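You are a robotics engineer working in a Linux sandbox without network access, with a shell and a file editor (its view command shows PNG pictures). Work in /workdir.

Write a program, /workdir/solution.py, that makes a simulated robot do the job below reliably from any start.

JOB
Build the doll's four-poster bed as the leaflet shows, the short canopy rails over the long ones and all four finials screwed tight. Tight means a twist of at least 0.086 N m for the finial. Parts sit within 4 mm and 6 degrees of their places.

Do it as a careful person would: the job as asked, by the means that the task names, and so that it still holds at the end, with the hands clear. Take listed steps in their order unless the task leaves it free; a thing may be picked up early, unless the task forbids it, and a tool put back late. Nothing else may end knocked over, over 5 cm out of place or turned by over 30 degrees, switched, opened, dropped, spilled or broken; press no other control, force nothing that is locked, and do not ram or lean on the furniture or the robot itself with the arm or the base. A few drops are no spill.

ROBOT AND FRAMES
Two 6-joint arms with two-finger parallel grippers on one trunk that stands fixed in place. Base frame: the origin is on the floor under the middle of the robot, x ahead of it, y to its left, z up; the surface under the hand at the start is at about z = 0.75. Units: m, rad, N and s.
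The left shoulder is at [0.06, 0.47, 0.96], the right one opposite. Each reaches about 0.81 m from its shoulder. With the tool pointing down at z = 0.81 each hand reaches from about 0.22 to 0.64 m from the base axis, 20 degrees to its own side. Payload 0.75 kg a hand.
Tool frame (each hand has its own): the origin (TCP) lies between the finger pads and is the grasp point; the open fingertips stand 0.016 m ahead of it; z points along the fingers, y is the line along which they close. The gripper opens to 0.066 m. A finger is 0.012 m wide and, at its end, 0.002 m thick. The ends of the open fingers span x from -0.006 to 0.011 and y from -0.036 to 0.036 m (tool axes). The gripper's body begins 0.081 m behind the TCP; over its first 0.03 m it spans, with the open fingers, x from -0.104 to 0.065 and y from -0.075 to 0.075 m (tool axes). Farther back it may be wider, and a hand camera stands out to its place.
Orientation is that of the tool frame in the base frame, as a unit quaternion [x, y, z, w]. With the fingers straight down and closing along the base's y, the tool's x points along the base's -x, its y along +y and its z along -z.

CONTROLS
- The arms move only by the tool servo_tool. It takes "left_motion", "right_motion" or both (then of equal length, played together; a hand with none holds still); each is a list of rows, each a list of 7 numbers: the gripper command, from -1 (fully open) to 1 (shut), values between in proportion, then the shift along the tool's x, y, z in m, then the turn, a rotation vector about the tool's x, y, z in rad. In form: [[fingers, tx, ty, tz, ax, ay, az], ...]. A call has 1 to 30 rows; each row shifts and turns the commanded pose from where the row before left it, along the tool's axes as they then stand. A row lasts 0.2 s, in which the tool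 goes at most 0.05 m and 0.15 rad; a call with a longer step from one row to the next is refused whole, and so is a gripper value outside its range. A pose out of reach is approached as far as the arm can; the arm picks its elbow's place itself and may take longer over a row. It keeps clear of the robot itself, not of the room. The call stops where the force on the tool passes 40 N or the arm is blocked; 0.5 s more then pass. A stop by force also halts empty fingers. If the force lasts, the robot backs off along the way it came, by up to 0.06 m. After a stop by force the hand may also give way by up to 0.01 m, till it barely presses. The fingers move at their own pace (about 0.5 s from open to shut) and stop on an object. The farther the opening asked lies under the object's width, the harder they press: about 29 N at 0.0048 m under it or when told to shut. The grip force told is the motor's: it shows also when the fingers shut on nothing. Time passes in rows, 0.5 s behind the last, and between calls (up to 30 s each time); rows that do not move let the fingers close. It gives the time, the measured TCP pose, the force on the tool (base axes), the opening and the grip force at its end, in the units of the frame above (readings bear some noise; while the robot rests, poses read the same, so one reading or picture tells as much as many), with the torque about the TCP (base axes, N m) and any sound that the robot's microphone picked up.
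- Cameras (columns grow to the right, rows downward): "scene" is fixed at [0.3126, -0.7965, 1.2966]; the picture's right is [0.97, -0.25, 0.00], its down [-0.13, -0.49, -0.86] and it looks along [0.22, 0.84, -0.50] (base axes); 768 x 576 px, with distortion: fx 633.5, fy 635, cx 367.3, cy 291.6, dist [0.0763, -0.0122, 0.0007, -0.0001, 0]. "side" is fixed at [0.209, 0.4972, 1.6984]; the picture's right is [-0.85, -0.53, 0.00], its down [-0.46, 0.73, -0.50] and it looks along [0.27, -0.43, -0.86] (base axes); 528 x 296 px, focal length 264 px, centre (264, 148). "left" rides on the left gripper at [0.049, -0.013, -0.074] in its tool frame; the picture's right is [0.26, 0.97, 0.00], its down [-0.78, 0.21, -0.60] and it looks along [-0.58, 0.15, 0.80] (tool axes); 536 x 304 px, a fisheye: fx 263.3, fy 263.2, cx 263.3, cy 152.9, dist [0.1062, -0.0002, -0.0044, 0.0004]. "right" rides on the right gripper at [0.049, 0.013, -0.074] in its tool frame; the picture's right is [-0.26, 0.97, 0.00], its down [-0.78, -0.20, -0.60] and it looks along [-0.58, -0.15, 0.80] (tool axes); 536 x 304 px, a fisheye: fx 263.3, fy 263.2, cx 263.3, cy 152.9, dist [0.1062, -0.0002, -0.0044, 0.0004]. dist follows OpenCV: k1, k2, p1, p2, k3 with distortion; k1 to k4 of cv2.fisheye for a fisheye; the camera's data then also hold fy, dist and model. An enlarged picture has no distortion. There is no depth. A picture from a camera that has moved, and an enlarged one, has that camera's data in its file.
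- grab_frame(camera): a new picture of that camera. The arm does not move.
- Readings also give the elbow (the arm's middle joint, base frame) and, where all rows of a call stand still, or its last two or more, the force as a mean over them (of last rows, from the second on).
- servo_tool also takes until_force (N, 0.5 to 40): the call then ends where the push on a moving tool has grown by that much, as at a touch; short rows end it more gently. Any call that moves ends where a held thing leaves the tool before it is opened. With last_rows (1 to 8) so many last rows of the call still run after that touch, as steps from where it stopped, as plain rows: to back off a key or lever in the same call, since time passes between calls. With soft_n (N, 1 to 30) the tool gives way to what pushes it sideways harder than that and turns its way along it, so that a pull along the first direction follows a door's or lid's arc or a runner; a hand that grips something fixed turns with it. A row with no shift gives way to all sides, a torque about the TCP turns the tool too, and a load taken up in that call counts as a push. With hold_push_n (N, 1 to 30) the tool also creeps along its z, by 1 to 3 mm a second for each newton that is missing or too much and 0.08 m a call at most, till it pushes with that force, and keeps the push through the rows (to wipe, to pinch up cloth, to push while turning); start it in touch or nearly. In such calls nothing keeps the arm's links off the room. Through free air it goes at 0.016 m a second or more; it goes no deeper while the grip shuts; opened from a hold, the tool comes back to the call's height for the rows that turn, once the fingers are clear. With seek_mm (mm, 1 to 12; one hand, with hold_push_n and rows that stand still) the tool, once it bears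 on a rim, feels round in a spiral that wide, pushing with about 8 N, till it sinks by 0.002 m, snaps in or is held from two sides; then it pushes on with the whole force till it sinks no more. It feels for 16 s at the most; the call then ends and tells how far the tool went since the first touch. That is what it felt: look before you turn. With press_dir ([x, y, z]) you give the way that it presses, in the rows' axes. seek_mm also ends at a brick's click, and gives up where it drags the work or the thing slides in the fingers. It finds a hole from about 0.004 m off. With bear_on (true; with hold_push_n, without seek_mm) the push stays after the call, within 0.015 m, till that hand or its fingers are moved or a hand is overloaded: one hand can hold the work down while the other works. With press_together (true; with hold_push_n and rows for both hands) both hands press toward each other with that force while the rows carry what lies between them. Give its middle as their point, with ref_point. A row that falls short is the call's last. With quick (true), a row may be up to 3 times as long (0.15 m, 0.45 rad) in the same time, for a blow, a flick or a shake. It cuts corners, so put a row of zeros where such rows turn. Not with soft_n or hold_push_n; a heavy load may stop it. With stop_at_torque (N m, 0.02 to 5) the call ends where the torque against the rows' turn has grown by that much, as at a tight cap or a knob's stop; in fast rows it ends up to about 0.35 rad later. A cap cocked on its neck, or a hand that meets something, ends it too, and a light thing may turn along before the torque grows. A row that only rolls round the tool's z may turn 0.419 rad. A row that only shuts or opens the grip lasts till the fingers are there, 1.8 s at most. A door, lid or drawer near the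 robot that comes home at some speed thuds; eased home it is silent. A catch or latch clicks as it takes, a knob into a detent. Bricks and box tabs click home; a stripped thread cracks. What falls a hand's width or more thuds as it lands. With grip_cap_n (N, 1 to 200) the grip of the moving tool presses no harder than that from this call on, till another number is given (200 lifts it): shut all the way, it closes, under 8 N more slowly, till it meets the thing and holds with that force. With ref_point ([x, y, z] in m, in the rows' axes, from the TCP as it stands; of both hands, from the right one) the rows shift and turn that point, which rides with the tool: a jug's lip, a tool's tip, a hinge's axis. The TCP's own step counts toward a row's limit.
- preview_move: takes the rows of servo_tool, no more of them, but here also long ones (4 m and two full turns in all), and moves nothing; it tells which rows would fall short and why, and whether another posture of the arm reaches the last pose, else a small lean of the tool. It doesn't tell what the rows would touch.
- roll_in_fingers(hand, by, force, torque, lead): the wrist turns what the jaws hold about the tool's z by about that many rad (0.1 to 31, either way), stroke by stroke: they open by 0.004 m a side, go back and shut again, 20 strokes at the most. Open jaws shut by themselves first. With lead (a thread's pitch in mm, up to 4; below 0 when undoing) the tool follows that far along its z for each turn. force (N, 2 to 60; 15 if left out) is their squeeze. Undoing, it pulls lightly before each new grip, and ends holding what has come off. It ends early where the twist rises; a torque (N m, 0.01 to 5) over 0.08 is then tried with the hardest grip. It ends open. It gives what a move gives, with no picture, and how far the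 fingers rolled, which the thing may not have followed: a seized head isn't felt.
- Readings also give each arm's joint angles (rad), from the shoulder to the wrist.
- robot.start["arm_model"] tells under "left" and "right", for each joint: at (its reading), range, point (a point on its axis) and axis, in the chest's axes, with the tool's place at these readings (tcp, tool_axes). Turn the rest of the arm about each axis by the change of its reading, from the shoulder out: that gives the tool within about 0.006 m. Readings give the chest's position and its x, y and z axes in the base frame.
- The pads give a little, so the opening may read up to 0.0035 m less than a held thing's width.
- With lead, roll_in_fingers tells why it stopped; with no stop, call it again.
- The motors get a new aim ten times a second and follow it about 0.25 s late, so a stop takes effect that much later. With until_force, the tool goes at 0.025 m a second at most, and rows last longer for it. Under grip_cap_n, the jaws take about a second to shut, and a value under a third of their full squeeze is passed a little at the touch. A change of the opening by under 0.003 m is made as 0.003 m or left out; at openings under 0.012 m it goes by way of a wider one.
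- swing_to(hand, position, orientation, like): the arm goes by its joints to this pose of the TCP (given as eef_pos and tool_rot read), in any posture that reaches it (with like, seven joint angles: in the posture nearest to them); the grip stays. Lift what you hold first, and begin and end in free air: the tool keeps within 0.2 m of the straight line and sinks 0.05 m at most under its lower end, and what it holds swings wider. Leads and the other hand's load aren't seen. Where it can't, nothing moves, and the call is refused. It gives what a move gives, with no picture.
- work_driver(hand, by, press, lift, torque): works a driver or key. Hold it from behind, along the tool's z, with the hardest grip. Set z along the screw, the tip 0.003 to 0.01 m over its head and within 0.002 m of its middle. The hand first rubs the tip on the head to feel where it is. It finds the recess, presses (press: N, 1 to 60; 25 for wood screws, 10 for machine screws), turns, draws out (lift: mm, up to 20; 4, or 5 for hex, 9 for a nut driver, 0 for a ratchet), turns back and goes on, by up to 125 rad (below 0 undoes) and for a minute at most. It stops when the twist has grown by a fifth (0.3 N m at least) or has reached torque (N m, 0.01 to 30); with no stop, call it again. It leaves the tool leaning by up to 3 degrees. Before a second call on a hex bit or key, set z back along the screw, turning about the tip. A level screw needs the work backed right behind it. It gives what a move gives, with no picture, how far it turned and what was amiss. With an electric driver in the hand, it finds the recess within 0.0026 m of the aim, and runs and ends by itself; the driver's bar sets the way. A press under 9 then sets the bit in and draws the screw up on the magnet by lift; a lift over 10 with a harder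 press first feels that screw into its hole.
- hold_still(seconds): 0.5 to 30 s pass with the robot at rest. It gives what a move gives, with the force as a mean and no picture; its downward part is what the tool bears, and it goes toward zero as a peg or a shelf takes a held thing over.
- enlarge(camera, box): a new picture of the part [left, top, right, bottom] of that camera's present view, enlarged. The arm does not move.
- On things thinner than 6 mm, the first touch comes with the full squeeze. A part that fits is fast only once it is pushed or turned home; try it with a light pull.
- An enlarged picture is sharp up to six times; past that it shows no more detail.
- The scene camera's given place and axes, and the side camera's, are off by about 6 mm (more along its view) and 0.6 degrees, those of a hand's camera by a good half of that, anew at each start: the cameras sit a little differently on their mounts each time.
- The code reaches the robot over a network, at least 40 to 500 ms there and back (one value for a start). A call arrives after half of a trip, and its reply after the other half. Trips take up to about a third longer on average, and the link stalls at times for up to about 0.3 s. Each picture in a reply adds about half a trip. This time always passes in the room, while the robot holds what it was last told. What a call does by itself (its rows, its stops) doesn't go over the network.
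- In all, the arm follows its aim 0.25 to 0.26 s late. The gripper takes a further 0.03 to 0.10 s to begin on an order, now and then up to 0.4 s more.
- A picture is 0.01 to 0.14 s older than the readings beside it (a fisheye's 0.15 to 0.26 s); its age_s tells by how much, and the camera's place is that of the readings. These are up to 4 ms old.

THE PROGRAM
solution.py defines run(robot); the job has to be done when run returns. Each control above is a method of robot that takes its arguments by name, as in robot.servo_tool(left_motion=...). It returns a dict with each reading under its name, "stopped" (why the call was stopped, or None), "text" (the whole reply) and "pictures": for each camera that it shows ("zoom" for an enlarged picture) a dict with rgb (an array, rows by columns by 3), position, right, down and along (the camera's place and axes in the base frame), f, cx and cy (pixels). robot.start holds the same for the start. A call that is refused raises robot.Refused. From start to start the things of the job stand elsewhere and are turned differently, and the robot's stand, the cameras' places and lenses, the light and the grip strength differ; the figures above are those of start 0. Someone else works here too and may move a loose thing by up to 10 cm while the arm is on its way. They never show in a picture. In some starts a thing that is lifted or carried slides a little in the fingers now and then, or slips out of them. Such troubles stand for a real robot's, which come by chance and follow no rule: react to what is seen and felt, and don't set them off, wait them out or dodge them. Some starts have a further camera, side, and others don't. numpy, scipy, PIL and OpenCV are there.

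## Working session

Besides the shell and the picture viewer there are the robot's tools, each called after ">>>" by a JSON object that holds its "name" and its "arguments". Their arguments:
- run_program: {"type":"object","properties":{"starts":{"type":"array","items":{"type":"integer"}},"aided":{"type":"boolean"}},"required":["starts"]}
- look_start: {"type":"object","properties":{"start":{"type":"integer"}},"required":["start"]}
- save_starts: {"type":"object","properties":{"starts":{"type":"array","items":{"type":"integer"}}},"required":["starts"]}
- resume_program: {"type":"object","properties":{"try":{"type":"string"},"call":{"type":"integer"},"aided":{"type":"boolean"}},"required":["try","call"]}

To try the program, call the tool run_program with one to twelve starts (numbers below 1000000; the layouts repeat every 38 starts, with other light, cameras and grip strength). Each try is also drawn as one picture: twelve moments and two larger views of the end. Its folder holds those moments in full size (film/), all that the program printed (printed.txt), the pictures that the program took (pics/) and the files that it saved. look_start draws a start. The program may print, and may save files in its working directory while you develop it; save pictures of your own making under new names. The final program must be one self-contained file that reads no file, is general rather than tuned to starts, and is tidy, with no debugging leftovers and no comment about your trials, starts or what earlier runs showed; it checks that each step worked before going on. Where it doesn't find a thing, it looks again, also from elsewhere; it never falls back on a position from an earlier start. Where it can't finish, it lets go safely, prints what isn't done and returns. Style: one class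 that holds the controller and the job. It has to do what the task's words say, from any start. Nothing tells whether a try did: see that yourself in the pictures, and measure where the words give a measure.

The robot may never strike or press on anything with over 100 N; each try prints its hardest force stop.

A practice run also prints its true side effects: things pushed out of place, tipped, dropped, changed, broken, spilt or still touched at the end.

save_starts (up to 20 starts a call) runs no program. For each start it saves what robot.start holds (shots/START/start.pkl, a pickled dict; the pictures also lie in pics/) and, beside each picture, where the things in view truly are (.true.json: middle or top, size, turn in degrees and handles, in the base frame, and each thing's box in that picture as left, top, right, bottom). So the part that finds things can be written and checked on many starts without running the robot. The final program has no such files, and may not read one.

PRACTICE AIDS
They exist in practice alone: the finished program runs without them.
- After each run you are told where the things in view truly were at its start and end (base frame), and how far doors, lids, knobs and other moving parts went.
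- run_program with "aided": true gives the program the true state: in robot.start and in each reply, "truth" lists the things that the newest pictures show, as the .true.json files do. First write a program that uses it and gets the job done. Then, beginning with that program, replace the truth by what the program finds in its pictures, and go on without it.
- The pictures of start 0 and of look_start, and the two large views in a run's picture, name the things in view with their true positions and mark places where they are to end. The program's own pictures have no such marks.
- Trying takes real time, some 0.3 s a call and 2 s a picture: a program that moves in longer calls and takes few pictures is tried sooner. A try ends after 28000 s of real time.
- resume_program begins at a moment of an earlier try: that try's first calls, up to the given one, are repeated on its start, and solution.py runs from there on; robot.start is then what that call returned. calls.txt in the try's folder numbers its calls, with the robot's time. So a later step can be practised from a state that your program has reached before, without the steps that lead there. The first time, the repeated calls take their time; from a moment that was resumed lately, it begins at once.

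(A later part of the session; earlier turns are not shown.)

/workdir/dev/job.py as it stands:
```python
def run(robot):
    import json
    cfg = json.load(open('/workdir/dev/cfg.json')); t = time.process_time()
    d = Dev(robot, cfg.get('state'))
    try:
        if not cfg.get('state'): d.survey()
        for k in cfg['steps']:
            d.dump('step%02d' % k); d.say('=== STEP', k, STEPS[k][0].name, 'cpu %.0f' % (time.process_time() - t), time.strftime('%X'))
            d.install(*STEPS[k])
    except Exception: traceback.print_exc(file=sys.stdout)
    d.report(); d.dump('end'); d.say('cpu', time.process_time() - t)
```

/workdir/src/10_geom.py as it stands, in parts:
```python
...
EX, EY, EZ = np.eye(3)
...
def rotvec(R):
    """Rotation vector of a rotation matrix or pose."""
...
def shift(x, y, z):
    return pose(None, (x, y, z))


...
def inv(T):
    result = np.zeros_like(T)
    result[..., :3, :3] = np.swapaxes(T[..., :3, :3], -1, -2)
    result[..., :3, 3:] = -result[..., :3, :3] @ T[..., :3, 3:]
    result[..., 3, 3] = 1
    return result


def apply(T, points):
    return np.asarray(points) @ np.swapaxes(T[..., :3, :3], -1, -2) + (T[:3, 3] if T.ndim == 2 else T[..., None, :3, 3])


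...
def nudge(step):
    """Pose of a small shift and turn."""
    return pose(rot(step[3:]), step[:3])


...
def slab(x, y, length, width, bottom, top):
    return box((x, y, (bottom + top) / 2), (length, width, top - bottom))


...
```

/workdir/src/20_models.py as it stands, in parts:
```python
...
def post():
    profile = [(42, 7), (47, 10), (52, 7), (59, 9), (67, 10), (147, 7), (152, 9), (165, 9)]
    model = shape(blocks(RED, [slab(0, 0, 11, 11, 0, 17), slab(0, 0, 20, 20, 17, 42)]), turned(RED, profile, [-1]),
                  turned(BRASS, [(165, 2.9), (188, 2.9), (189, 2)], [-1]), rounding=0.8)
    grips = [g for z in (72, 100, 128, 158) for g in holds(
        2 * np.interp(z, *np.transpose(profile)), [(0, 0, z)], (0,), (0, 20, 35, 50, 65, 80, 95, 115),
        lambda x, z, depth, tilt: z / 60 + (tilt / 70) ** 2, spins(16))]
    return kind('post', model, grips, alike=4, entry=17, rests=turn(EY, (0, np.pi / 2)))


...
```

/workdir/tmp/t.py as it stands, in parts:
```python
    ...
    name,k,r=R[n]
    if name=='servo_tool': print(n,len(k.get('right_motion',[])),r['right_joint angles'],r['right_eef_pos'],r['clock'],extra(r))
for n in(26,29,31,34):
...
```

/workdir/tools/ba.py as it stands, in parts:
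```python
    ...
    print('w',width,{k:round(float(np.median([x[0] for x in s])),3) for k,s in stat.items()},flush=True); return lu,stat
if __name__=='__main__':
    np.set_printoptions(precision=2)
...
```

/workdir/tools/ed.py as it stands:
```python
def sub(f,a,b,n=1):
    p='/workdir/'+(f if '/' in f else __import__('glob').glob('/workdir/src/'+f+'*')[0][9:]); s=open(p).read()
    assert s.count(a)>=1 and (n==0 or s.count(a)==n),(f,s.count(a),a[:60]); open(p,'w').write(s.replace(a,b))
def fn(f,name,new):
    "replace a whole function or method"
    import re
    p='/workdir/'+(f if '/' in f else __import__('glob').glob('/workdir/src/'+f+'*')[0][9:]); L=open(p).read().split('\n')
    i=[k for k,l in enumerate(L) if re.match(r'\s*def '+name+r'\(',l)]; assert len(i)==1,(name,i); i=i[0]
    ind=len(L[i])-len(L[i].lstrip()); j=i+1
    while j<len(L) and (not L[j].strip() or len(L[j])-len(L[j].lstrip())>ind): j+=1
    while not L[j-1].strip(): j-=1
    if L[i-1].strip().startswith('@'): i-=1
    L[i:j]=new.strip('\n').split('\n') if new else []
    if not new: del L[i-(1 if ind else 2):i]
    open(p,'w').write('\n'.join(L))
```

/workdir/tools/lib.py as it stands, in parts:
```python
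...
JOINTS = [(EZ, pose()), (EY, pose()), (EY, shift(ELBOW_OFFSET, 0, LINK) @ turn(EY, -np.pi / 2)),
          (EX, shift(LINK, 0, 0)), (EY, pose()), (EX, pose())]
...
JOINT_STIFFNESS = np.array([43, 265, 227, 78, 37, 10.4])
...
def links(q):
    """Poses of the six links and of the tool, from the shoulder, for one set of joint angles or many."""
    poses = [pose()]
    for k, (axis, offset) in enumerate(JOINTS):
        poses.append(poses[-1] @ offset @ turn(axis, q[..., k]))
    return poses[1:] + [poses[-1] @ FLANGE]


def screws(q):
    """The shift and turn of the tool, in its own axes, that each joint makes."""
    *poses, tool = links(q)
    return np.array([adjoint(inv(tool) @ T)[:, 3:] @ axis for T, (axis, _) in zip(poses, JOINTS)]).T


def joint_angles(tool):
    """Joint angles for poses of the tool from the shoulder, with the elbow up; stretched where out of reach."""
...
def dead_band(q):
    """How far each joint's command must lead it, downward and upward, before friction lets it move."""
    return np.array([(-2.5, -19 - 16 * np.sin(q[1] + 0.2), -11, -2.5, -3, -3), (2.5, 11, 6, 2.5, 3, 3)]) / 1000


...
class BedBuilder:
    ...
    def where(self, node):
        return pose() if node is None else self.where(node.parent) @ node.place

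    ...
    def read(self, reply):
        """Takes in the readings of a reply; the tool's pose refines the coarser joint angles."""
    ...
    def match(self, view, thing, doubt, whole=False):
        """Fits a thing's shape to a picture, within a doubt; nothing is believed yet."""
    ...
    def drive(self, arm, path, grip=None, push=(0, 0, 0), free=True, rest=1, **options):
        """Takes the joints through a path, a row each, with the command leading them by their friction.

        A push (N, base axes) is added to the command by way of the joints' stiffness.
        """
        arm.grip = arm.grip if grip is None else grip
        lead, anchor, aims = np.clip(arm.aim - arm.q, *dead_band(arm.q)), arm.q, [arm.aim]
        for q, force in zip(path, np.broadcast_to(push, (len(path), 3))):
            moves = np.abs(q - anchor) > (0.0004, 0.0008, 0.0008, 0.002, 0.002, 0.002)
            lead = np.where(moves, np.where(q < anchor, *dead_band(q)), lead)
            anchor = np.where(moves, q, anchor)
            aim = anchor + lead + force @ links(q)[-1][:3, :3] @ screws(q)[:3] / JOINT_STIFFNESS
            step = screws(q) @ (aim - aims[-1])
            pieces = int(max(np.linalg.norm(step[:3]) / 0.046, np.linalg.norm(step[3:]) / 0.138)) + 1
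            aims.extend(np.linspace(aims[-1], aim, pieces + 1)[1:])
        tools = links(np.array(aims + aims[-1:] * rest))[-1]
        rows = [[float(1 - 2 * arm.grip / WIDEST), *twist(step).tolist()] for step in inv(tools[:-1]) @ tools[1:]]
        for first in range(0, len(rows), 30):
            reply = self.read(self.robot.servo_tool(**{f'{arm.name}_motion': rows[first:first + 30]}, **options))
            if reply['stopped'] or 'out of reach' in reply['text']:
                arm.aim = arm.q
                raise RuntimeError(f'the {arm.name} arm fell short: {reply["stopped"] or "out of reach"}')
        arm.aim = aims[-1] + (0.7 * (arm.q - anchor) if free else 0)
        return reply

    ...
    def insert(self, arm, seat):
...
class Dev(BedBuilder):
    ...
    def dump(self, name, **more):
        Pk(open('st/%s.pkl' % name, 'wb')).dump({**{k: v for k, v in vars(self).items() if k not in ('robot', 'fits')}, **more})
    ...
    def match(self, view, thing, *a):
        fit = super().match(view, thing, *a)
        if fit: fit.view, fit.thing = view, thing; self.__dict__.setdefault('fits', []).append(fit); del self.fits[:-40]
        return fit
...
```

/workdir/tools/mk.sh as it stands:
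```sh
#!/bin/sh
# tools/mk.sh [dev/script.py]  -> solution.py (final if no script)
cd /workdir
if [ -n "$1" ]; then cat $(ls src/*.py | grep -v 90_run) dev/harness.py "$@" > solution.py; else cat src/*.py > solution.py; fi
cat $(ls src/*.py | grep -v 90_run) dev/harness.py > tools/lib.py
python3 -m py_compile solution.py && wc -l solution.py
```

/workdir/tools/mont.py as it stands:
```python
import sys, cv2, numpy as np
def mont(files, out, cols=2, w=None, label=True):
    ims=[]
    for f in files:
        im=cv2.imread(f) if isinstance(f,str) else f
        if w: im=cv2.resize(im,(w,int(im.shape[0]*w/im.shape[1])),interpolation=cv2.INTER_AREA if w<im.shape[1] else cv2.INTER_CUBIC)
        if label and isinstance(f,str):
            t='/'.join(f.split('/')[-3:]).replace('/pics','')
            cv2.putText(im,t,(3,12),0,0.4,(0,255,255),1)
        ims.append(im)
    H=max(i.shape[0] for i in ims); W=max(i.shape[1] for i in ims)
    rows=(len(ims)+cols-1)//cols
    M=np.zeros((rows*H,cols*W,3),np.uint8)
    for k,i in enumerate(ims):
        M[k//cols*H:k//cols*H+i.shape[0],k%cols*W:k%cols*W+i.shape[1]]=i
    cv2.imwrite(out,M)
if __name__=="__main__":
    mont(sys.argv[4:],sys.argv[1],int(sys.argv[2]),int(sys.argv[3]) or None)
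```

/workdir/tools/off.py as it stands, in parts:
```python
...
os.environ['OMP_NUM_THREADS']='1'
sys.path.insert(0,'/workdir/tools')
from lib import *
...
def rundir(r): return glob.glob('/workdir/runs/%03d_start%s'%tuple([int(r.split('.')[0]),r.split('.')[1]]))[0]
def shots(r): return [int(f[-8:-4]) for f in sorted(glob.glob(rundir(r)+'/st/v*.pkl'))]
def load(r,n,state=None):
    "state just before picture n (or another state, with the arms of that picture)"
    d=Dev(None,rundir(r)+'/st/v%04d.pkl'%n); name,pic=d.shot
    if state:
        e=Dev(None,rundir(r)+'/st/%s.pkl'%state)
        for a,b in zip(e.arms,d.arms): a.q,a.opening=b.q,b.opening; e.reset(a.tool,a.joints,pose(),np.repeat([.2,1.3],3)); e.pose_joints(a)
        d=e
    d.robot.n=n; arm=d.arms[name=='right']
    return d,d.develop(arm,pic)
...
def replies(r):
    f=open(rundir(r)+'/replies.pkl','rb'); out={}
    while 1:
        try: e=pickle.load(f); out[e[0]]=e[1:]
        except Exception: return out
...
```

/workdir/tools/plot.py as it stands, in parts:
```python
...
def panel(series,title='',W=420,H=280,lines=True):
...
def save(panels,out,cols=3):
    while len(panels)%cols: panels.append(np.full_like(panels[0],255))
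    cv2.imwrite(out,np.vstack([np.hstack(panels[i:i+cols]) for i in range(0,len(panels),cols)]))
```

```bash
cd /workdir && python3 - <<'EOF'
import sys; sys.path.insert(0,'tools')
from ed import *
sub('20',"(67, 10), (147, 7), (152, 9), (165, 9)]","(67, 9.9), (149, 6.9), (154, 9), (165, 9)]")
sub('20',"slab(0, 0, 11, 11, 0, 17), slab(0, 0, 20, 20, 17, 42)","slab(0, 0, 10.8, 10.8, 0, 17), slab(0, 0, 19.8, 19.8, 17, 42)")
EOF
tools/mk.sh dev/job.py; cat > tools/mot.py <<'EOF'
import sys; sys.path.insert(0,'/workdir/tools')
from off import *
def motions(r):
    "per servo call: n, arm, q before, aims per row, q after, reply"
    R=replies(r); S=shots(r); d=Dev(None,rundir(r)+'/st/v%04d.pkl'%S[0]); T={a.name:links(a.aim)[-1] for a in d.arms}
    st=pickle.load(open('/workdir/shots/%s/start.pkl'%r.split('.')[1],'rb')); d.read(st); T={a.name:links(a.q)[-1] for a in d.arms}; out=[]
    for n,(name,k,rep) in R.items():
        if name!='servo_tool': continue
        a=d.arms['right_motion' in k]; q0=a.q.copy(); aims=[joint_angles(T[a.name])]
        for row in k[a.name+'_motion']: T[a.name]=T[a.name]@nudge(np.array(row[1:])); aims.append(joint_angles(T[a.name]))
        d.read(rep); out.append(Record(n=n,arm=a.name,q0=q0,aims=np.array(aims),q=a.q.copy(),rep=rep))
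    return out
if __name__=='__main__':
    r=sys.argv[1]; a,b=map(int,sys.argv[2:4])
    for m in motions(r):
        if a<=m.n<=b: print(m.n,m.arm[0],len(m.aims)-1,'daim',np.rint((m.aims[-1]-m.aims[0])*1e3).astype(int),'dq',np.rint((m.q-m.q0)*1e3).astype(int),'aim-q',(m.aims[-1]-m.q)*1e3,np.rint(m.rep[m.arm+'_contact_force']).astype(int))
EOF
python3 tools/mot.py 11.0 70 184 | tr -s ' '
```

```text
1471 solution.py
70 l 18 daim [-168 769 541 52 -557 1309] dq [-191 760 517 73 -553 1296] aim-q [-4.7 11.3 1.9 11.4 -0.8 -6.9] [4 0 5]
72 l 2 daim [ 0 32 15 1 -53 -10] dq [ 0 32 11 1 -48 -5] aim-q [ -4.6 10.8 5.9 10.8 -6.4 -12.3] [3 0 6]
73 l 5 daim [ 1 80 15 -5 -98 -1] dq [ -3 78 15 -4 -100 -2] aim-q [ -1.4 13.5 5.4 10.3 -4.8 -11.3] [ 4 -1 5]
74 l 2 daim [6 1 1 6 0 8] dq [ 3 2 2 -1 -1 12] aim-q [ 2.5 12.4 4.8 17.5 -3.5 -15.7] [ 1 -1 4]
75 l 2 daim [0 0 0 0 0 0] dq [ 0 0 1 0 -1 -1] aim-q [ 2.5 12.2 3.9 17.3 -2.1 -14.9] [ 6 -2 9]
76 l 6 daim [ -1 -117 -26 -2 94 1] dq [ 4 -84 -10 0 82 2] aim-q [ -2.6 -20.3 -12.7 15.6 10.1 -16.2] [-2 1 -8]
78 l 21 daim [ -277 667 -1254 -7 634 -1840] dq [ -281 650 -1279 2 654 -1855] aim-q [ 1. -2.8 12.2 6. -9.2 -1.4] [-21 14 0]
80 r 18 daim [ 317 1557 -998 923 -82 -1487] dq [ 336 1548 -1008 896 -76 -1475] aim-q [ 6.2 3.5 -7. -4.1 -2.6 1.4] [-16 -10 2]
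83 l 3 daim [ 0 -55 60 -10 -51 5] dq [ 0 -16 53 -9 -45 1] aim-q [ 0.4 -42.3 20. 5.4 -15.7 2.5] [ 13 -11 -3]
87 l 6 daim [ 2 56 7 6 -25 1] dq [ 1 3 18 0 -31 3] aim-q [ 1.3 11. 9.3 11.7 -10. 1. ] [-2 -1 5]
88 l 3 daim [ 0 5 -13 0 -9 0] dq [ 1 6 -2 4 -14 4] aim-q [ 0.6 10. -1.8 7.8 -5.3 -2.8] [-18 14 5]
91 l 2 daim [0 0 0 0 0 0] dq [ 0 5 0 0 -2 0] aim-q [ 0.9 4.8 -1.8 7.5 -3.8 -2.6] [-12 8 2]
92 l 5 daim [ -1 -102 -42 0 98 0] dq [ 2 -48 -58 0 101 5] aim-q [ -1.4 -48.9 14.9 7.5 -6.2 -7.8] [-3 2 -8]
97 l 20 daim [ 393 -466 1038 5 -516 1958] dq [ 392 -531 1069 -6 -533 1967] aim-q [ 0.1 15.5 -16.8 18.6 10.6 -16.3] [-11 2 1]
99 l 2 daim [ -6 43 0 9 -42 -21] dq [ -3 43 -4 13 -28 -24] aim-q [ -3.6 14.8 -12.7 15.3 -2.9 -13.8] [-10 3 3]
100 l 5 daim [ 6 74 27 1 -85 8] dq [ -2 77 11 3 -85 0] aim-q [ 4.1 12.4 2.5 13.3 -2.5 -5.1] [ 4 -2 4]
101 l 2 daim [ 1 -41 -19 -8 0 4] dq [ 2 0 -12 -11 -1 15] aim-q [ 3.1 -27.8 -3.7 17.2 -1.3 -16.1] [-3 -1 -6]
102 l 2 daim [ 0 0 24 10 0 -13] dq [ 0 0 8 12 0 -20] aim-q [ 3.5 -27.9 12.1 15.4 -1.1 -8.9] [10 -3 -6]
103 l 2 daim [0 0 0 0 0 0] dq [0 0 0 0 0 0] aim-q [ 3.3 -27.8 11.9 15.3 -1.2 -8.9] [10 -2 -1]
104 l 6 daim [ -1 -68 -28 -1 85 1] dq [ 0 -69 -10 -2 80 7] aim-q [ 2.4 -26.5 -6. 16.1 4.3 -14.6] [ 0 0 -8]
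106 r 19 daim [ -320 -1559 1007 -921 90 1491] dq [ -341 -1555 1015 -895 77 1471] aim-q [ 26.7 -2. -13.4 -30.8 9.3 22.4] [7 1 8]
107 l 20 daim [ -509 604 -1149 -22 590 -2068] dq [ -500 556 -1126 -8 593 -2075] aim-q [ -6.5 20.8 -28.3 2.7 1. -7.8] [-16 16 1]
110 r 22 daim [ 924 1001 41 -1111 -758 804] dq [ 955 998 16 -1148 -741 836] aim-q [ -4.2 0.8 11.3 6.4 -7.5 -10.1] [0 2 4]
113 l 4 daim [ -8 28 -31 20 1 -6] dq [-11 37 -45 19 0 -8] aim-q [ -3.4 11.7 -13.9 3.5 2.2 -6. ] [-17 17 -1]
118 l 5 daim [ 7 4 36 -11 -25 0] dq [ 2 4 4 -5 -7 1] aim-q [ 2. 11.8 18.7 -2.3 -16.3 -6.9] [ 7 -8 5]
121 l 5 daim [ 9 -82 8 -21 24 36] dq [ 10 -29 12 -25 9 35] aim-q [ 1.4 -40.6 14.8 1.8 -1.4 -5.5] [ 15 -14 -4]
122 l 3 daim [ 0 1 19 0 -28 -9] dq [ 2 0 3 0 -4 -3] aim-q [ -0.1 -40.4 30.8 1.8 -24.7 -12. ] [ 16 -16 0]
127 l 10 daim [ -7 91 -56 6 22 -20] dq [ -5 41 -22 4 -2 -25] aim-q [-2.8 9.3 -3.4 4.3 0.1 -7.4] [-14 14 3]
128 l 3 daim [ 5 5 4 0 -9 6] dq [ 0 3 -5 0 1 2] aim-q [ 1.8 11.5 5.9 4.6 -10.2 -2.8] [ 1 -1 7]
131 l 2 daim [0 0 0 0 0 0] dq [ 1 11 0 0 -2 2] aim-q [ 0.7 0.6 5.8 4.6 -8.5 -5. ] [-18 16 1]
132 l 5 daim [ 0 -79 -74 0 110 0] dq [ 1 -38 -83 0 114 -2] aim-q [ -0. -40.9 14.8 4.6 -12. -3.1] [-4 2 -7]
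137 l 23 daim [ -96 -453 1343 520 -277 1156] dq [ -92 -513 1355 528 -287 1155] aim-q [-3.2 19.1 3. -3.4 -2.3 -2.9] [ 2 -4 3]
139 l 2 daim [ 19 20 22 15 -40 0] dq [ 17 20 22 11 -46 2] aim-q [-1.1 19.3 2.5 0.6 3.3 -5. ] [ 1 -4 4]
140 l 5 daim [ 41 43 46 49 -83 -39] dq [ 43 49 36 45 -82 -33] aim-q [ -3.1 13.8 11.9 5.5 2.6 -11.3] [ 2 -4 4]
141 l 2 daim [ -6 -44 5 4 0 -2] dq [-3 -7 3 8 0 -7] aim-q [ -5.7 -23.3 14. 2. 2.8 -6.5] [ 8 -6 -7]
142 l 2 daim [ 7 42 4 0 0 8] dq [ 7 7 4 -1 0 9] aim-q [-6. 12.2 13.9 3. 2.5 -7.1] [ 2 -3 3]
143 l 2 daim [0 0 0 0 0 0] dq [0 0 1 1 0 0] aim-q [-6. 11.9 13.1 2. 2.5 -7.3] [ 5 -5 4]
144 l 6 daim [ -1 -124 6 -24 73 49] dq [ 0 -93 10 -21 66 47] aim-q [ -6.5 -19. 9.1 -0.9 9.1 -4.9] [ 8 -7 -8]
146 r 23 daim [-951 -993 -64 1138 758 -831] dq [-992 -991 -32 1183 744 -866] aim-q [ 36.2 -2.1 -20.5 -38.6 6.9 25.6] [6 3 2]
147 l 22 daim [-180 470 -993 200 -354 1322] dq [-187 440 -969 198 -352 1323] aim-q [ -0.3 10.8 -14.1 1.8 6.5 -5.9] [-11 16 2]
149 r 21 daim [ 332 880 191 1068 -721 -1975] dq [ 363 864 176 1051 -709 -1972] aim-q [ 5.5 14. -5.2 -21.8 -5.4 22.1] [3 0 4]
152 l 3 daim [ 2 8 21 23 -18 -35] dq [ 2 6 10 26 -15 -37] aim-q [-0.7 13.3 -3.1 -1.4 3.6 -4.1] [ 2 -5 4]
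156 l 5 daim [ 0 18 -23 8 -13 -15] dq [ 0 19 -27 -3 2 -3] aim-q [ -0.8 12.1 0.9 10.4 -10.7 -16.5] [-11 13 6]
159 l 5 daim [ 0 -70 6 -29 34 39] dq [ 0 -20 0 -19 26 22] aim-q [ -0.6 -37.4 6.6 0.2 -3.1 0.5] [ 6 -8 -6]
160 l 3 daim [ 0 52 6 16 -25 -18] dq [ 1 10 3 9 -17 -10] aim-q [ -1.2 4.9 8.8 7.8 -11. -7.3] [-4 3 4]
164 l 5 daim [ 4 14 -23 -21 -9 21] dq [ 0 8 -4 -5 -16 7] aim-q [ 3. 11.7 -10.3 -8. -3.7 6.7] [-8 10 4]
167 l 4 daim [ -4 -78 36 18 10 -21] dq [ 0 -33 27 12 0 -16] aim-q [ -0.5 -33.8 -1.1 -1.2 5.5 2.3] [ 8 -11 -6]
168 l 3 daim [ 0 60 -23 5 -3 -7] dq [ 0 12 -10 3 3 -7] aim-q [ -0.3 14. -14.5 0.7 0.2 2.5] [-7 9 3]
172 l 8 daim [ 0 24 -6 5 -13 -6] dq [ 0 22 -12 10 -12 -5] aim-q [-0. 15.7 -8.8 -5.1 -0.8 2.1] [-10 15 7]
175 l 7 daim [ 8 -158 216 153 -176 -137] dq [ 6 -112 203 144 -174 -129] aim-q [ 1.7 -30.8 3.6 4.6 -2.8 -6. ] [ 9 -15 -6]
176 l 3 daim [ 1 58 -1 20 -3 -26] dq [ 3 11 11 35 -11 -39] aim-q [ -0.6 16.5 -8.4 -10.1 5.7 6.5] [ 3 -6 4]
180 l 14 daim [ -15 106 -223 -163 188 147] dq [ -12 102 -213 -168 182 150] aim-q [ -3.5 20.8 -18.3 -5.3 11.1 3.3] [-10 15 6]
183 l 5 daim [ 4 -76 18 -19 22 29] dq [ 1 -18 -2 -28 31 35] aim-q [ 0.1 -36.7 2. 3.9 2.5 -2.9] [ 4 -7 -6]
184 l 7 daim [ 0 76 7 41 -38 -52] dq [ 1 26 6 37 -30 -47] aim-q [-0.3 13.4 2.6 8.2 -6.2 -7.7] [ 1 -3 5]
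```

```bash
cd /workdir && cat > tmp/t3.py <<'EOF'
import sys; sys.path.insert(0,'/workdir/tools')
from mot import *
M=motions('11.0')
for m in M:
    if 104<=m.n<=132 or 146<=m.n<=160:
        T=links(m.q)[-1]; w=np.r_[m.rep[m.arm+'_contact_force']@T[:3,:3],m.rep[m.arm+'_ft_torque']@T[:3,:3]]
        tau=-w@screws(m.q)
        print(m.n,m.arm[0],'q',(m.q[[1,2,4]]).round(1),'aim-q',np.rint((m.aims[-1]-m.q)*1e3).astype(int),'tau/kp',np.rint(tau/JOINT_STIFFNESS*1e3).astype(int),'dpos',(links(m.aims[-1])[-1]-T)[:3,3]*1e3, 't%.1f'%m.rep['clock'])
print(M[20].rep['text'])
EOF
python3 tmp/t3.py | tr -s ' '
```

```text
104 l q [0.4 1.9 0.8] aim-q [ 2 -27 -6 16 4 -15] tau/kp [ 2 -11 -7 0 6 -8] dpos [ 6.2 1.8 12. ] t274.7
106 r q [-0.5 1.6 1.3] aim-q [ 27 -2 -13 -31 9 22] tau/kp [ 1 2 14 -1 58 -4] dpos [-2.2 1.8 4.7] t279.6
107 l q [1. 0.8 1.4] aim-q [ -7 21 -28 3 1 -8] tau/kp [ -10 -10 -26 -2 -133 -4] dpos [ 0.9 -5.3 -3.6] t284.3
110 r q [0.5 1.6 0.6] aim-q [ -4 1 11 6 -8 -10] tau/kp [-10 8 8 4 3 -4] dpos [-0.4 -3.1 -5.2] t290.2
113 l q [1. 0.8 1.4] aim-q [ -3 12 -14 3 2 -6] tau/kp [ -11 -14 -28 1 -125 -1] dpos [ 0.1 -2. -2.7] t292.5
118 l q [1. 0.8 1.4] aim-q [ 2 12 19 -2 -16 -7] tau/kp [14 16 17 -1 51 -3] dpos [ -2. 2.8 -12.3] t295.5
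121 l q [1. 0.8 1.4] aim-q [ 1 -41 15 2 -1 -5] tau/kp [ -1 4 19 -2 117 -1] dpos [ 1.9 -0.2 19.2] t297.9
122 l q [1. 0.8 1.4] aim-q [ 0 -40 31 2 -25 -12] tau/kp [ 12 9 22 0 110 -3] dpos [ 1.8 -1.4 14.4] t299.2
127 l q [1. 0.8 1.4] aim-q [-3 9 -3 4 0 -7] tau/kp [ -11 -5 -19 1 -106 0] dpos [-0.9 -0.2 -4.3] t303.4
128 l q [1. 0.7 1.4] aim-q [ 2 11 6 5 -10 -3] tau/kp [ 1 15 9 1 -4 -3] dpos [ 0.4 2.3 -8.4] t304.7
131 l q [1. 0.7 1.4] aim-q [ 1 1 6 5 -8 -5] tau/kp [ 7 -11 -25 1 -128 -4] dpos [ 0.9 0.9 -2. ] t306.8
132 l q [1. 0.7 1.5] aim-q [ 0 -41 15 5 -12 -3] tau/kp [ 10 -16 -12 3 -16 -3] dpos [ 2.9 -1.5 19.5] t308.5
146 r q [-0.5 1.6 1.3] aim-q [ 36 -2 -20 -39 7 26] tau/kp [-10 -4 4 -3 38 1] dpos [-2.3 3.4 7.8] t329.5
147 l q [0.9 1.1 0.8] aim-q [ 0 11 -14 2 6 -6] tau/kp [-41 -4 -19 7 -77 -4] dpos [ 1.4 -0.8 -1.8] t334.7
149 r q [0.4 1.8 0.6] aim-q [ 6 14 -5 -22 -5 22] tau/kp [17 7 9 -4 10 8] dpos [-0.4 0.9 -7.3] t340.0
152 l q [0.9 1.1 0.8] aim-q [-1 13 -3 -1 4 -4] tau/kp [24 12 12 -6 21 2] dpos [-1.1 1.3 -7.5] t342.1
156 l q [0.9 1.1 0.8] aim-q [ -1 12 1 10 -11 -17] tau/kp [-29 5 -12 5 -79 1] dpos [-0.4 -0.7 -6.7] t344.8
159 l q [0.9 1.1 0.8] aim-q [ -1 -37 7 0 -3 1] tau/kp [25 -9 3 1 50 -5] dpos [ 1.4 -3.2 21.3] t347.3
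160 l q [0.9 1.1 0.8] aim-q [ -1 5 9 8 -11 -7] tau/kp [ 7 6 0 -1 -22 -4] dpos [-1.4 0. -5.2] t348.5
clock: 90.8
left_eef_pos: [0.4337, 0.4374, 1.0387]
left_tool_rot: [0.054, 0.99, -0.132, 0.002]
left_contact_force: [-11.7, -1.7, -6.1]
left_ft_torque: [-0.08, -0.25, 0.05]
left_opening: 0.0659
left_grip_force: 0.0
left_joint angles: [-0.052, 0.061, 0.0, 1.592, 0.264, 1.518, -0.18]
left_elbow: [0.1381, 0.474, 1.256]
right_eef_pos: [0.3741, -0.3476, 1.056]
right_tool_rot: [-0.217, 0.961, 0.131, 0.111]
right_contact_force: [0.3, -0.8, 5.8]
right_ft_torque: [-0.14, 0.23, 0.09]
right_opening: 0.0659
right_grip_force: 0.0
right_joint angles: [0.216, -0.227, 0.0, 1.871, 0.274, 1.281, -0.279]
right_elbow: [0.0511, -0.472, 1.266]
right joints allow a turn about the tool's z of: [3.316, -2.793]
chest position: [0.0001, 0.0, 0.9601]
chest axes: [[1.0, 0.0, 0.0], [0.0, 1.0, 0.0], [0.0, 0.0, 1.0]]
```

```bash
cd /workdir && cat tools/plot.py; cat > tmp/t3.py <<'EOF'
import sys; sys.path.insert(0,'/workdir/tools')
from mot import *
for r in ('11.0',):
  for m in motions(r):
    if m.arm=='right' and len(m.aims)>10 and m.n<330:
        s=np.sign(m.aims[-1]-m.aims[-5]); lead=np.where(s<0,*dead_band(m.q)); T=links(m.aims[-1])[-1]; E=links(m.q+lead)[-1]
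        print(m.n,'q',m.q.round(1),''.join('-0+'[int(x)+1] for x in s),np.rint((m.aims[-1]-m.q)*1e3).astype(int),'dpos',(E-T)[:3,3]*1e3,'rot',np.rint(rotvec(E@inv(T))*1e3).astype(int))
EOF
python3 tmp/t3.py | tr -s ' '
```

```text
import cv2, numpy as np
COL=[(200,0,0),(0,140,0),(0,0,220),(0,150,200),(180,0,180),(120,120,0),(80,80,80),(0,0,0),(255,120,120),(0,220,0),(120,120,255),(0,220,220)]
def panel(series,title='',W=420,H=280,lines=True):
    im=np.full((H,W,3),255,np.uint8)
    X=np.concatenate([np.asarray(s[0],float) for s in series]);Y=np.concatenate([np.asarray(s[1],float) for s in series])
    x0,x1,y0,y1=X.min(),X.max()+1e-12,Y.min(),Y.max()+1e-12
    f=lambda x,y:(int(45+(x-x0)/(x1-x0)*(W-55)),int(H-20-(y-y0)/(y1-y0)*(H-40)))
    for k in range(5):
        y=y0+(y1-y0)*k/4; x=x0+(x1-x0)*k/4
        cv2.line(im,f(x0,y),f(x1,y),(230,230,230)); cv2.putText(im,'%.3g'%y,(0,f(x0,y)[1]+4),0,0.35,(0,0,0)); cv2.putText(im,'%.3g'%x,(f(x,y0)[0]-15,H-5),0,0.35,(0,0,0))
    if y0<0<y1: cv2.line(im,f(x0,0),f(x1,0),(150,150,150))
    for i,s in enumerate(series):
        P=[f(x,y) for x,y in zip(s[0],s[1])]
        for p in P: cv2.circle(im,p,2,COL[i%12],-1)
        if lines:
            for a,b in zip(P,P[1:]): cv2.line(im,a,b,COL[i%12],1,cv2.LINE_AA)
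    cv2.putText(im,title,(50,12),0,0.45,(0,0,0))
    return im
def save(panels,out,cols=3):
    while len(panels)%cols: panels.append(np.full_like(panels[0],255))
    cv2.imwrite(out,np.vstack([np.hstack(panels[i:i+cols]) for i in range(0,len(panels),cols)]))
2 q [ 0.2 -0.5 1.6 0. 1.3 -0. ] --+--- [ 36 -12 7 -37 -9 28] dpos [-0.4 -5.4 0.4] rot [9 4 0]
16 q [ 1.2 0.4 1.2 -0.7 1.3 -2.3] ++---- [ 1 12 -14 -1 1 -15] dpos [-0.3 0.5 -0.3] rot [ 8 -1 -5]
19 q [ 1.3 0.5 1.1 -0.6 1.2 -0.2] --++-+ [ -6 -31 -2 9 -3 2] dpos [-0.9 -0.6 -3.6] rot [-11 -3 2]
20 q [ 1.2 0.4 1.1 -0.5 1.2 1.9] ---+-+ [ -6 -31 0 1 -7 0] dpos [-1.5 2.1 2.4] rot [7 0 0]
22 q [0.4 0.5 1. 0.7 1.3 2.6] ++-+-+ [ 6 17 -24 -12 0 7] dpos [-1.3 -0.3 1.1] rot [12 6 -1]
24 q [ 0.7 0.7 0.6 0.2 1.5 -0.5] ++--+- [ 4 3 1 -8 -4 -7] dpos [ 0.2 0.7 -0.9] rot [ 2 7 -3]
27 q [ 0.2 -0.5 1.6 0. 1.3 -0. ] --+--+ [ 29 -9 -4 -31 3 18] dpos [ 0. -4.3 -1.7] rot [14 2 -8]
52 q [ 1.7 -0.1 2.1 -1. 1.6 -1.5] +++-+- [ -3 7 7 -2 -6 -12] dpos [-1.4 -0.2 0. ] rot [ 0 -6 -5]
54 q [ 1.3 0.2 1.7 -0.8 1.5 1.6] -+-+-+ [-2 11 -6 -1 -4 6] dpos [-0.2 0.8 0.9] rot [3 3 0]
55 q [ 1.2 0.4 1.6 -0.8 1.5 2.8] -+-+-+ [-7 13 -9 0 -4 -2] dpos [-1.5 1.5 1.4] rot [ 7 -2 -1]
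57 q [0. 0.8 0.5 0.6 2.1 2.8] -+-+++ [ 4 7 -17 -8 7 1] dpos [ 1. -1.5 -2.4] rot [10 7 -8]
59 q [ 0.4 0.5 1.1 -0.4 1.4 1. ] +-+--- [ 6 -36 8 -21 -7 -1] dpos [-1. 1.1 -4.5] rot [13 16 -5]
60 q [ 0.8 0.1 2. -1.5 0.7 -1. ] +-+--- [ 1 -17 -1 -2 -5 -19] dpos [-1.6 -1.3 0.4] rot [13 1 -6]
61 q [ 1.1 0.3 2.2 -2.6 0.4 -1.6] ++--++ [ -5 14 -8 -20 1 11] dpos [-1.5 2.2 2.3] rot [ 6 -1 -2]
63 q [ 0.6 0.7 0.8 0.5 1.4 -2.9] -+-++- [ 3 13 -18 -8 5 7] dpos [ 0.4 -1.2 -0.3] rot [8 4 3]
65 q [ 0.6 0.3 1.8 1.6 0.9 -0.6] --++-+ [ 1 -29 7 4 -12 4] dpos [ 0.1 -0.9 0.1] rot [2 1 5]
66 q [0.6 0.1 2.4 2.2 0.6 0.8] --++-+ [ 0 -16 -1 -2 -7 1] dpos [-0.8 -1.6 1.9] rot [ 7 2 -5]
68 q [ 0.2 -0.5 1.6 0. 1.3 0. ] ----+- [ 25 -6 -18 -32 4 11] dpos [-1.5 -3.3 -0.4] rot [16 2 -4]
80 q [ 0.5 1. 0.6 0.9 1.2 -1.5] ++-+-- [ 6 3 -7 -4 -3 1] dpos [ 1.6 -1. -2.5] rot [ 4 3 -2]
106 q [ 0.2 -0.5 1.6 0. 1.3 -0. ] --+-++ [ 27 -2 -13 -31 9 22] dpos [-1.9 -3.9 -3.2] rot [11 3 -2]
110 q [ 1.1 0.5 1.6 -1.1 0.6 0.8] +++--+ [ -4 1 11 6 -8 -10] dpos [-1.9 2.5 -3.1] rot [-1 -1 0]
146 q [ 0.2 -0.5 1.6 0. 1.3 -0. ] ---++- [ 36 -2 -20 -39 7 26] dpos [-2.1 -4.4 0.6] rot [17 -4 2]
149 q [ 0.5 0.4 1.8 1.1 0.6 -2. ] ++++-- [ 6 14 -5 -22 -5 22] dpos [-1.7 -0.9 -0.5] rot [8 1 2]
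202 q [ 0.2 -0.5 1.6 0. 1.3 0. ] ----++ [ 29 -7 -19 -34 7 23] dpos [-0.8 -3.9 -0.7] rot [14 1 -2]
206 q [0.2 0.1 2.3 1.7 0.8 1.4] ++++-+ [ -1 10 -5 -12 -14 18] dpos [-4. 1.9 -1.5] rot [9 3 8]
224 q [ 0.8 0.1 2.3 -0.3 0.9 0. ] +-+-+- [ -1 -19 8 -16 2 -2] dpos [-1.3 2.7 1.2] rot [11 2 -5]
225 q [ 1. 0.3 2.3 -1.7 0.9 -0.6] -+---+ [ 1 16 -13 5 -3 -10] dpos [ 1. -0.4 1.9] rot [11 -4 -3]
233 q [ 0.6 -0. 1.7 -0. 1.2 0.6] ---+++ [ 2 -19 -23 -7 11 11] dpos [-1. -0.8 -2.8] rot [5 5 3]
234 q [0.8 0.3 1.3 0.9 0.8 1.3] ++---- [ 3 13 -21 -9 -1 9] dpos [-0.6 -0.7 -2.4] rot [-1 -1 3]
249 q [0.7 1. 0.9 1.1 0.7 2.6] ++-+-+ [ 5 8 -17 -15 -3 23] dpos [ 0.2 -0.7 -2.3] rot [5 0 2]
261 q [ 0.5 0.2 2.1 -0.2 0.6 0.7] -+--+- [ -9 10 -14 -9 9 -6] dpos [-1.8 3. -1.3] rot [6 1 1]
270 q [ 0.8 0.8 0.9 -0.2 1.2 0.9] ++-+++ [ 3 4 -9 -8 5 -1] dpos [-0.8 1.1 -4. ] rot [ 6 9 -6]
298 q [ 0.8 0.8 1. -0.2 1.1 0.9] +++--+ [ 3 6 14 -7 -14 8] dpos [-0.3 -0.3 -0.9] rot [-4 8 0]
304 q [-0.1 0.2 2.2 1.5 0.7 1.1] -+++-+ [ 2 4 -17 -14 -18 15] dpos [-7.5 1.9 -7.1] rot [19 21 1]
312 q [0.7 0.6 1.3 0.9 1.4 1.4] ++-+-+ [ 0 4 -6 1 3 7] dpos [ 0.4 2.2 -2.1] rot [ 3 -4 1]
327 q [0.8 1.1 0.7 0.3 0.5 2.8] -+-++- [ -1 16 -32 -16 16 12] dpos [-0.7 -1. -3.3] rot [3 5 1]
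```

```bash
cd /workdir && cat > tmp/t3.py <<'EOF'
import sys; sys.path.insert(0,'/workdir/tools')
from mot import *
from plot import *
import re
from scipy.optimize import least_squares
from ba import torque
P=[]; ALL=[]
for r in ('11.0','11.9'):
  M=motions(r); bad={int(m[1]) for l in open(rundir(r)+'/log.txt') if (m:=re.match(r'#(\d+) (down|home)',l))}
  for arm in ('left','right'):
    L=[m for m in M if m.arm==arm and m.n not in bad and np.abs(m.aims[-1]-m.aims[0]).max()>1e-4 and m.n<470]
    T=np.array([links(m.aims[-1])[-1] for m in L]); q=np.array([m.q for m in L]); s=np.array([np.sign(m.aims[-1]-m.aims[-min(5,len(m.aims))]) for m in L])
    lead=np.array([np.where(x<0,*dead_band(y)) for x,y in zip(s,q)]); C=links([m for m in M if m.arm==arm][0].q0)[-1]; C=shift(*C[:3,3])
    f=lambda x: joint_angles(C@nudge(x/1e3)@inv(C)@T)-q
    x=least_squares(lambda x:((f(x)-lead)*1e3/[2,10,10,3,4,4]).ravel(),np.zeros(6),loss='soft_l1').x; print(r,arm,x,len(L))
    e=f(x)*1e3; n=np.array([m.n for m in L])
    for m in L: m.aims=joint_angles(C@nudge(x/1e3)@inv(C)@links(m.aims)[-1]); m.r=r
    ALL+=L
    if (r,arm) in (('11.0','left'),('11.9','right')):
      for j in range(6): P.append(panel([(n[s[:,j]==k],e[s[:,j]==k,j]) for k in (-1,1)],'%s %s j%d'%(r,arm,j),lines=False))
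save(P,'/workdir/tmp/a.png',3); pickle.dump(ALL,open('/workdir/tmp/mot.pkl','wb'))
EOF
python3 tmp/t3.py
```

```text
11.0 left [  0.4   0.9   5.9 -14.1  -9.4  -0.4] 102
11.0 right [-0.2 -0.5  5.5 15.4 -8.3 -1.1] 108
11.9 left [  0.8   0.1   6.7 -14.5  -9.2   1.9] 86
11.9 right [  0.9   0.1   5.8  13.1 -11.4  -1.7] 82
```

View /workdir/tmp/a.png

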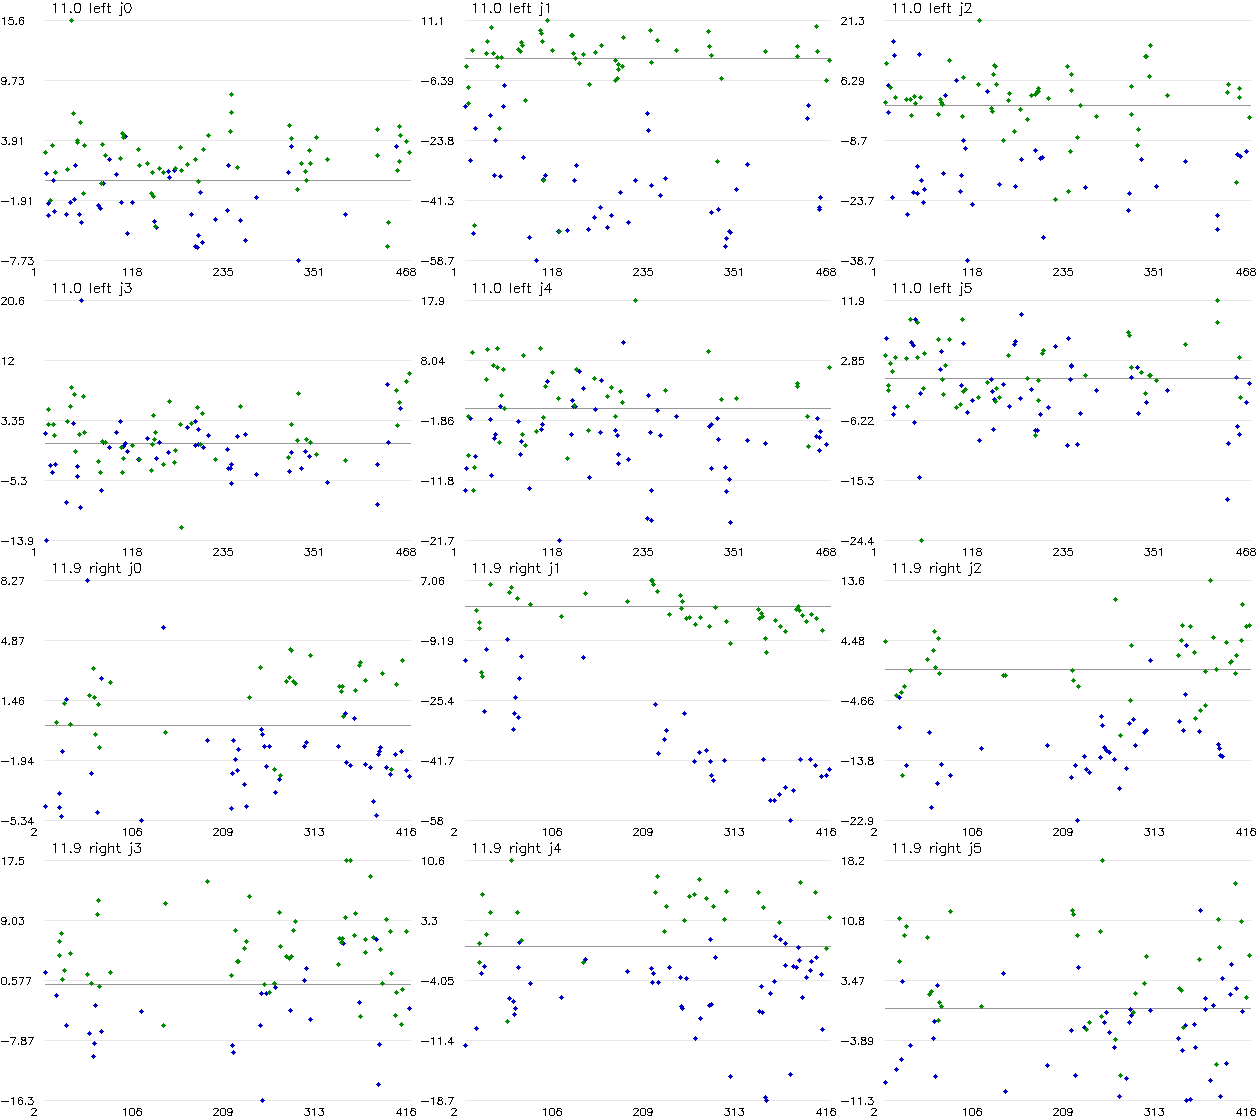

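```bash
cd /workdir && cat > tmp/t4.py <<'EOF'
import sys; sys.path.insert(0,'/workdir/tools')
from mot import *
from plot import *
from scipy.optimize import least_squares
np.set_printoptions(precision=2)
A=pickle.load(open('/workdir/tmp/mot.pkl','rb'))
def tq(q):
    *P,tool=links(q); out=[]
    for k,c in [(1,apply(P[1],[.02,0,.2])),(2,apply(P[2],[.17,0,0])),(5,apply(tool,[0,0,-.115])),(5,apply(tool,[-.02,0,-.115]))]:
        out.append([9.81*np.cross(c-P[j][:3,3],-EZ)@(P[j][:3,:3]@JOINTS[j][0])*(k>=j) for j in range(6)])
    o=np.array(out); return .8*o[0]+.75*o[1]+.75*o[2],o[3]-o[2]
G=np.array([tq(m.q) for m in A]); grp=np.array([(m.r=='11.9')*2+(m.arm=='right') for m in A])
T=np.array([links(m.aims[-1])[-1] for m in A]); q=np.array([m.q for m in A])
def state(m):
    "sign of the last motion, 0 if it is unclear"
    s=np.zeros(6)
    for j in range(6):
        a=m.aims[:,j]; w=[8,60,25,12,12,12][j]*1e-3
        for k in range(len(a)-1,-1,-1):
            if abs(a[-1]-a[k])>w:
                d=np.sign(a[-1]-a[k]); s[j]=d if (d*(a[-1]-a[k:])).min()>-1e-4 else 0; break
    return s
s=np.array([state(m) for m in A]); C=[shift(.24,-.33*x,.09) for x in (1,-1,1,-1)]
def err(x): return (joint_angles(np.array([C[g]@nudge(x[6*g:6*g+6]/1e3)@inv(C[g]) for g in range(4)])[grp]@T)-q)*1e3
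def res(x):
    a,b,c=x[24:42].reshape(3,6); t=G[:,0]+x[42]*G[:,1]
    return (err(x)-a*t-s*(b+c*np.abs(t)))*(s!=0)
x=least_squares(lambda x:np.r_[(res(x)/[1,2,2,1.5,1.5,1.5]).ravel(),x*.01],np.r_[np.zeros(42),.5],loss='soft_l1').x
print(x[:24].reshape(4,6)); print(x[24:42].reshape(3,6),x[42]); R=res(x); print([round(1.48*np.median(np.abs(R[s[:,j]!=0,j])),2) for j in range(6)])
e=err(x); t=G[:,0]+x[42]*G[:,1]; t[:,0]=q[:,0]
P=[panel([(t[s[:,j]==k,j],e[s[:,j]==k,j]) for k in (-1,1)],'j%d'%j,lines=False) for j in range(6)]
P+=[panel([(q[s[:,j]==k,j],R[s[:,j]==k,j]) for k in (-1,1)],'res j%d vs q'%j,lines=False) for j in range(6)]
save(P,'/workdir/tmp/a.png',3)
for m,g,r in zip(A,grp,R): m.aims=joint_angles(C[g]@nudge(x[6*g:6*g+6]/1e3)@inv(C[g])@links(m.aims)[-1]); m.res=r
pickle.dump(A,open('/workdir/tmp/mot2.pkl','wb'))
EOF
python3 tmp/t4.py
```

```text
[[-0.39  0.32  1.8  -2.33 -3.14  1.21]
 [-0.15 -0.09  1.12  1.81 -3.28 -0.1 ]
 [-0.37  0.35  2.18 -3.18 -4.34  0.12]
 [-0.37 -0.17  1.67  2.82 -3.9  -0.18]]
[[  0.    -3.49  -1.51 -10.1   -5.46  -6.51]
 [  2.68  10.36   6.08   2.65   3.38   3.86]
 [ -0.     1.41   0.37   0.77   2.65 -18.81]] 1.0755143507014653
[np.float64(1.9), np.float64(3.79), np.float64(6.43), np.float64(4.15), np.float64(4.29), np.float64(5.2)]
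```

View /workdir/tmp/a.png

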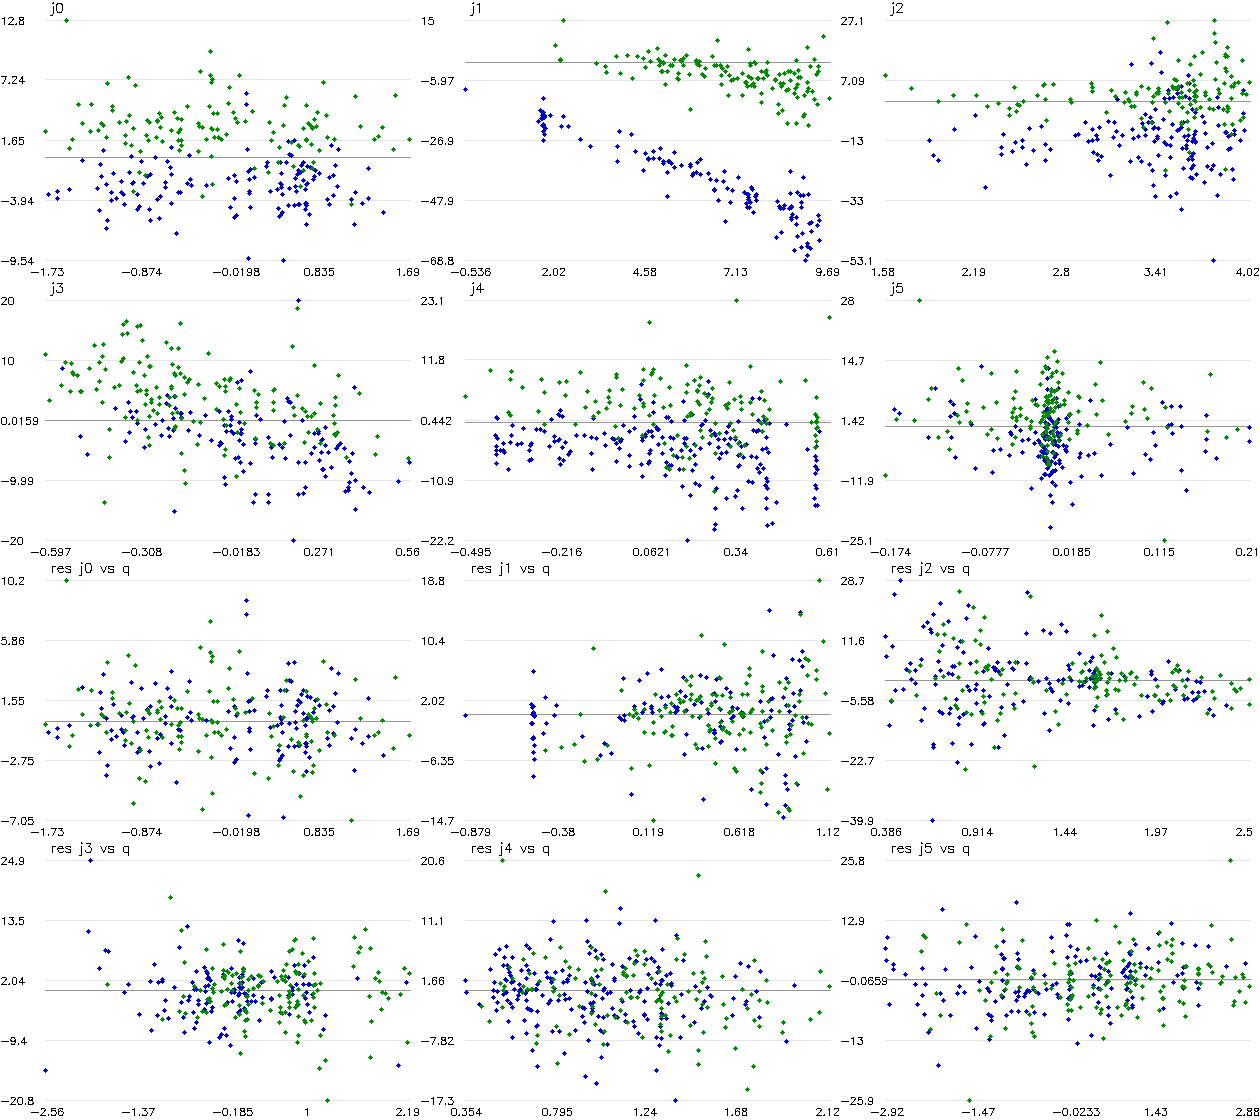

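```bash
cd /workdir && cat >> tmp/t4.py <<'EOF'
a,b,c=x[24:42].reshape(3,6); c[5]=0; b[5]=3.3
def band(q):
    g=tq(q); t=g[0]+x[42]*g[1]; return a*t-(b+c*abs(t)),a*t+(b+c*abs(t))
X=[];S=[];Z=[]
for m in A:
    p=m.q0.copy()
    for aim in m.aims: lo,hi=band(aim); p=np.clip(p,aim-hi,aim-lo)
    R=links(m.q)[-1][:3,:3]; W=block_diag(R,R)@screws(m.q); X.append(W@(m.q-p)*1e3); S.append(W@(m.aims[-1]-m.aims[-3])*1e3); Z.append(W@(m.aims[-1]-m.aims[0])*1e3)
X,S,Z=map(np.array,(X,S,Z)); size=np.linalg.norm(Z[:,:3],axis=1)
for lo,hi in ((0,5),(5,12),(12,25),(25,50),(50,100),(100,9999)):
    k=(size>lo)&(size<hi); print(lo,hi,k.sum(),1.48*np.median(np.abs(X[k]),0),'diff',1.48*np.median(np.abs((X-np.roll(X,1,0))[k]),0))
print('auto',[np.corrcoef(X[1:,j],X[:-1,j])[0,1].round(2) for j in range(6)]); print('last',[np.corrcoef(X[:,j],np.tanh(S[:,j]/5))[0,1].round(2) for j in range(6)]); print(np.corrcoef(X.T))
save([panel([(np.arange(len(X)),np.sort(np.clip(X[:,j],-20,20)))],str(j),lines=False) for j in (0,1,2,3,4,5)],'/workdir/tmp/a.png',3)
EOF
python3 tmp/t4.py | tail -14
```

```text
[[-0.39  0.32  1.8  -2.33 -3.14  1.21]
 [-0.15 -0.09  1.12  1.81 -3.28 -0.1 ]
 [-0.37  0.35  2.18 -3.18 -4.34  0.12]
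 [-0.37 -0.17  1.67  2.82 -3.9  -0.18]]
[[  0.    -3.49  -1.51 -10.1   -5.46  -6.51]
 [  2.68  10.36   6.08   2.65   3.38   3.86]
 [ -0.     1.41   0.37   0.77   2.65 -18.81]] 1.0755143507014653
[np.float64(1.9), np.float64(3.79), np.float64(6.43), np.float64(4.15), np.float64(4.29), np.float64(5.2)]Traceback (most recent call last):
  File "/workdir/tmp/t4.py", line 43, in <module>
    R=links(m.q)[-1][:3,:3]; W=block_diag(R,R)@screws(m.q); X.append(W@(m.q-p)*1e3); S.append(W@(m.aims[-1]-m.aims[-3])*1e3); Z.append(W@(m.aims[-1]-m.aims[0])*1e3)
                                                                                                            ~~~~~~^^^^
IndexError: index -3 is out of bounds for axis 0 with size 2
```

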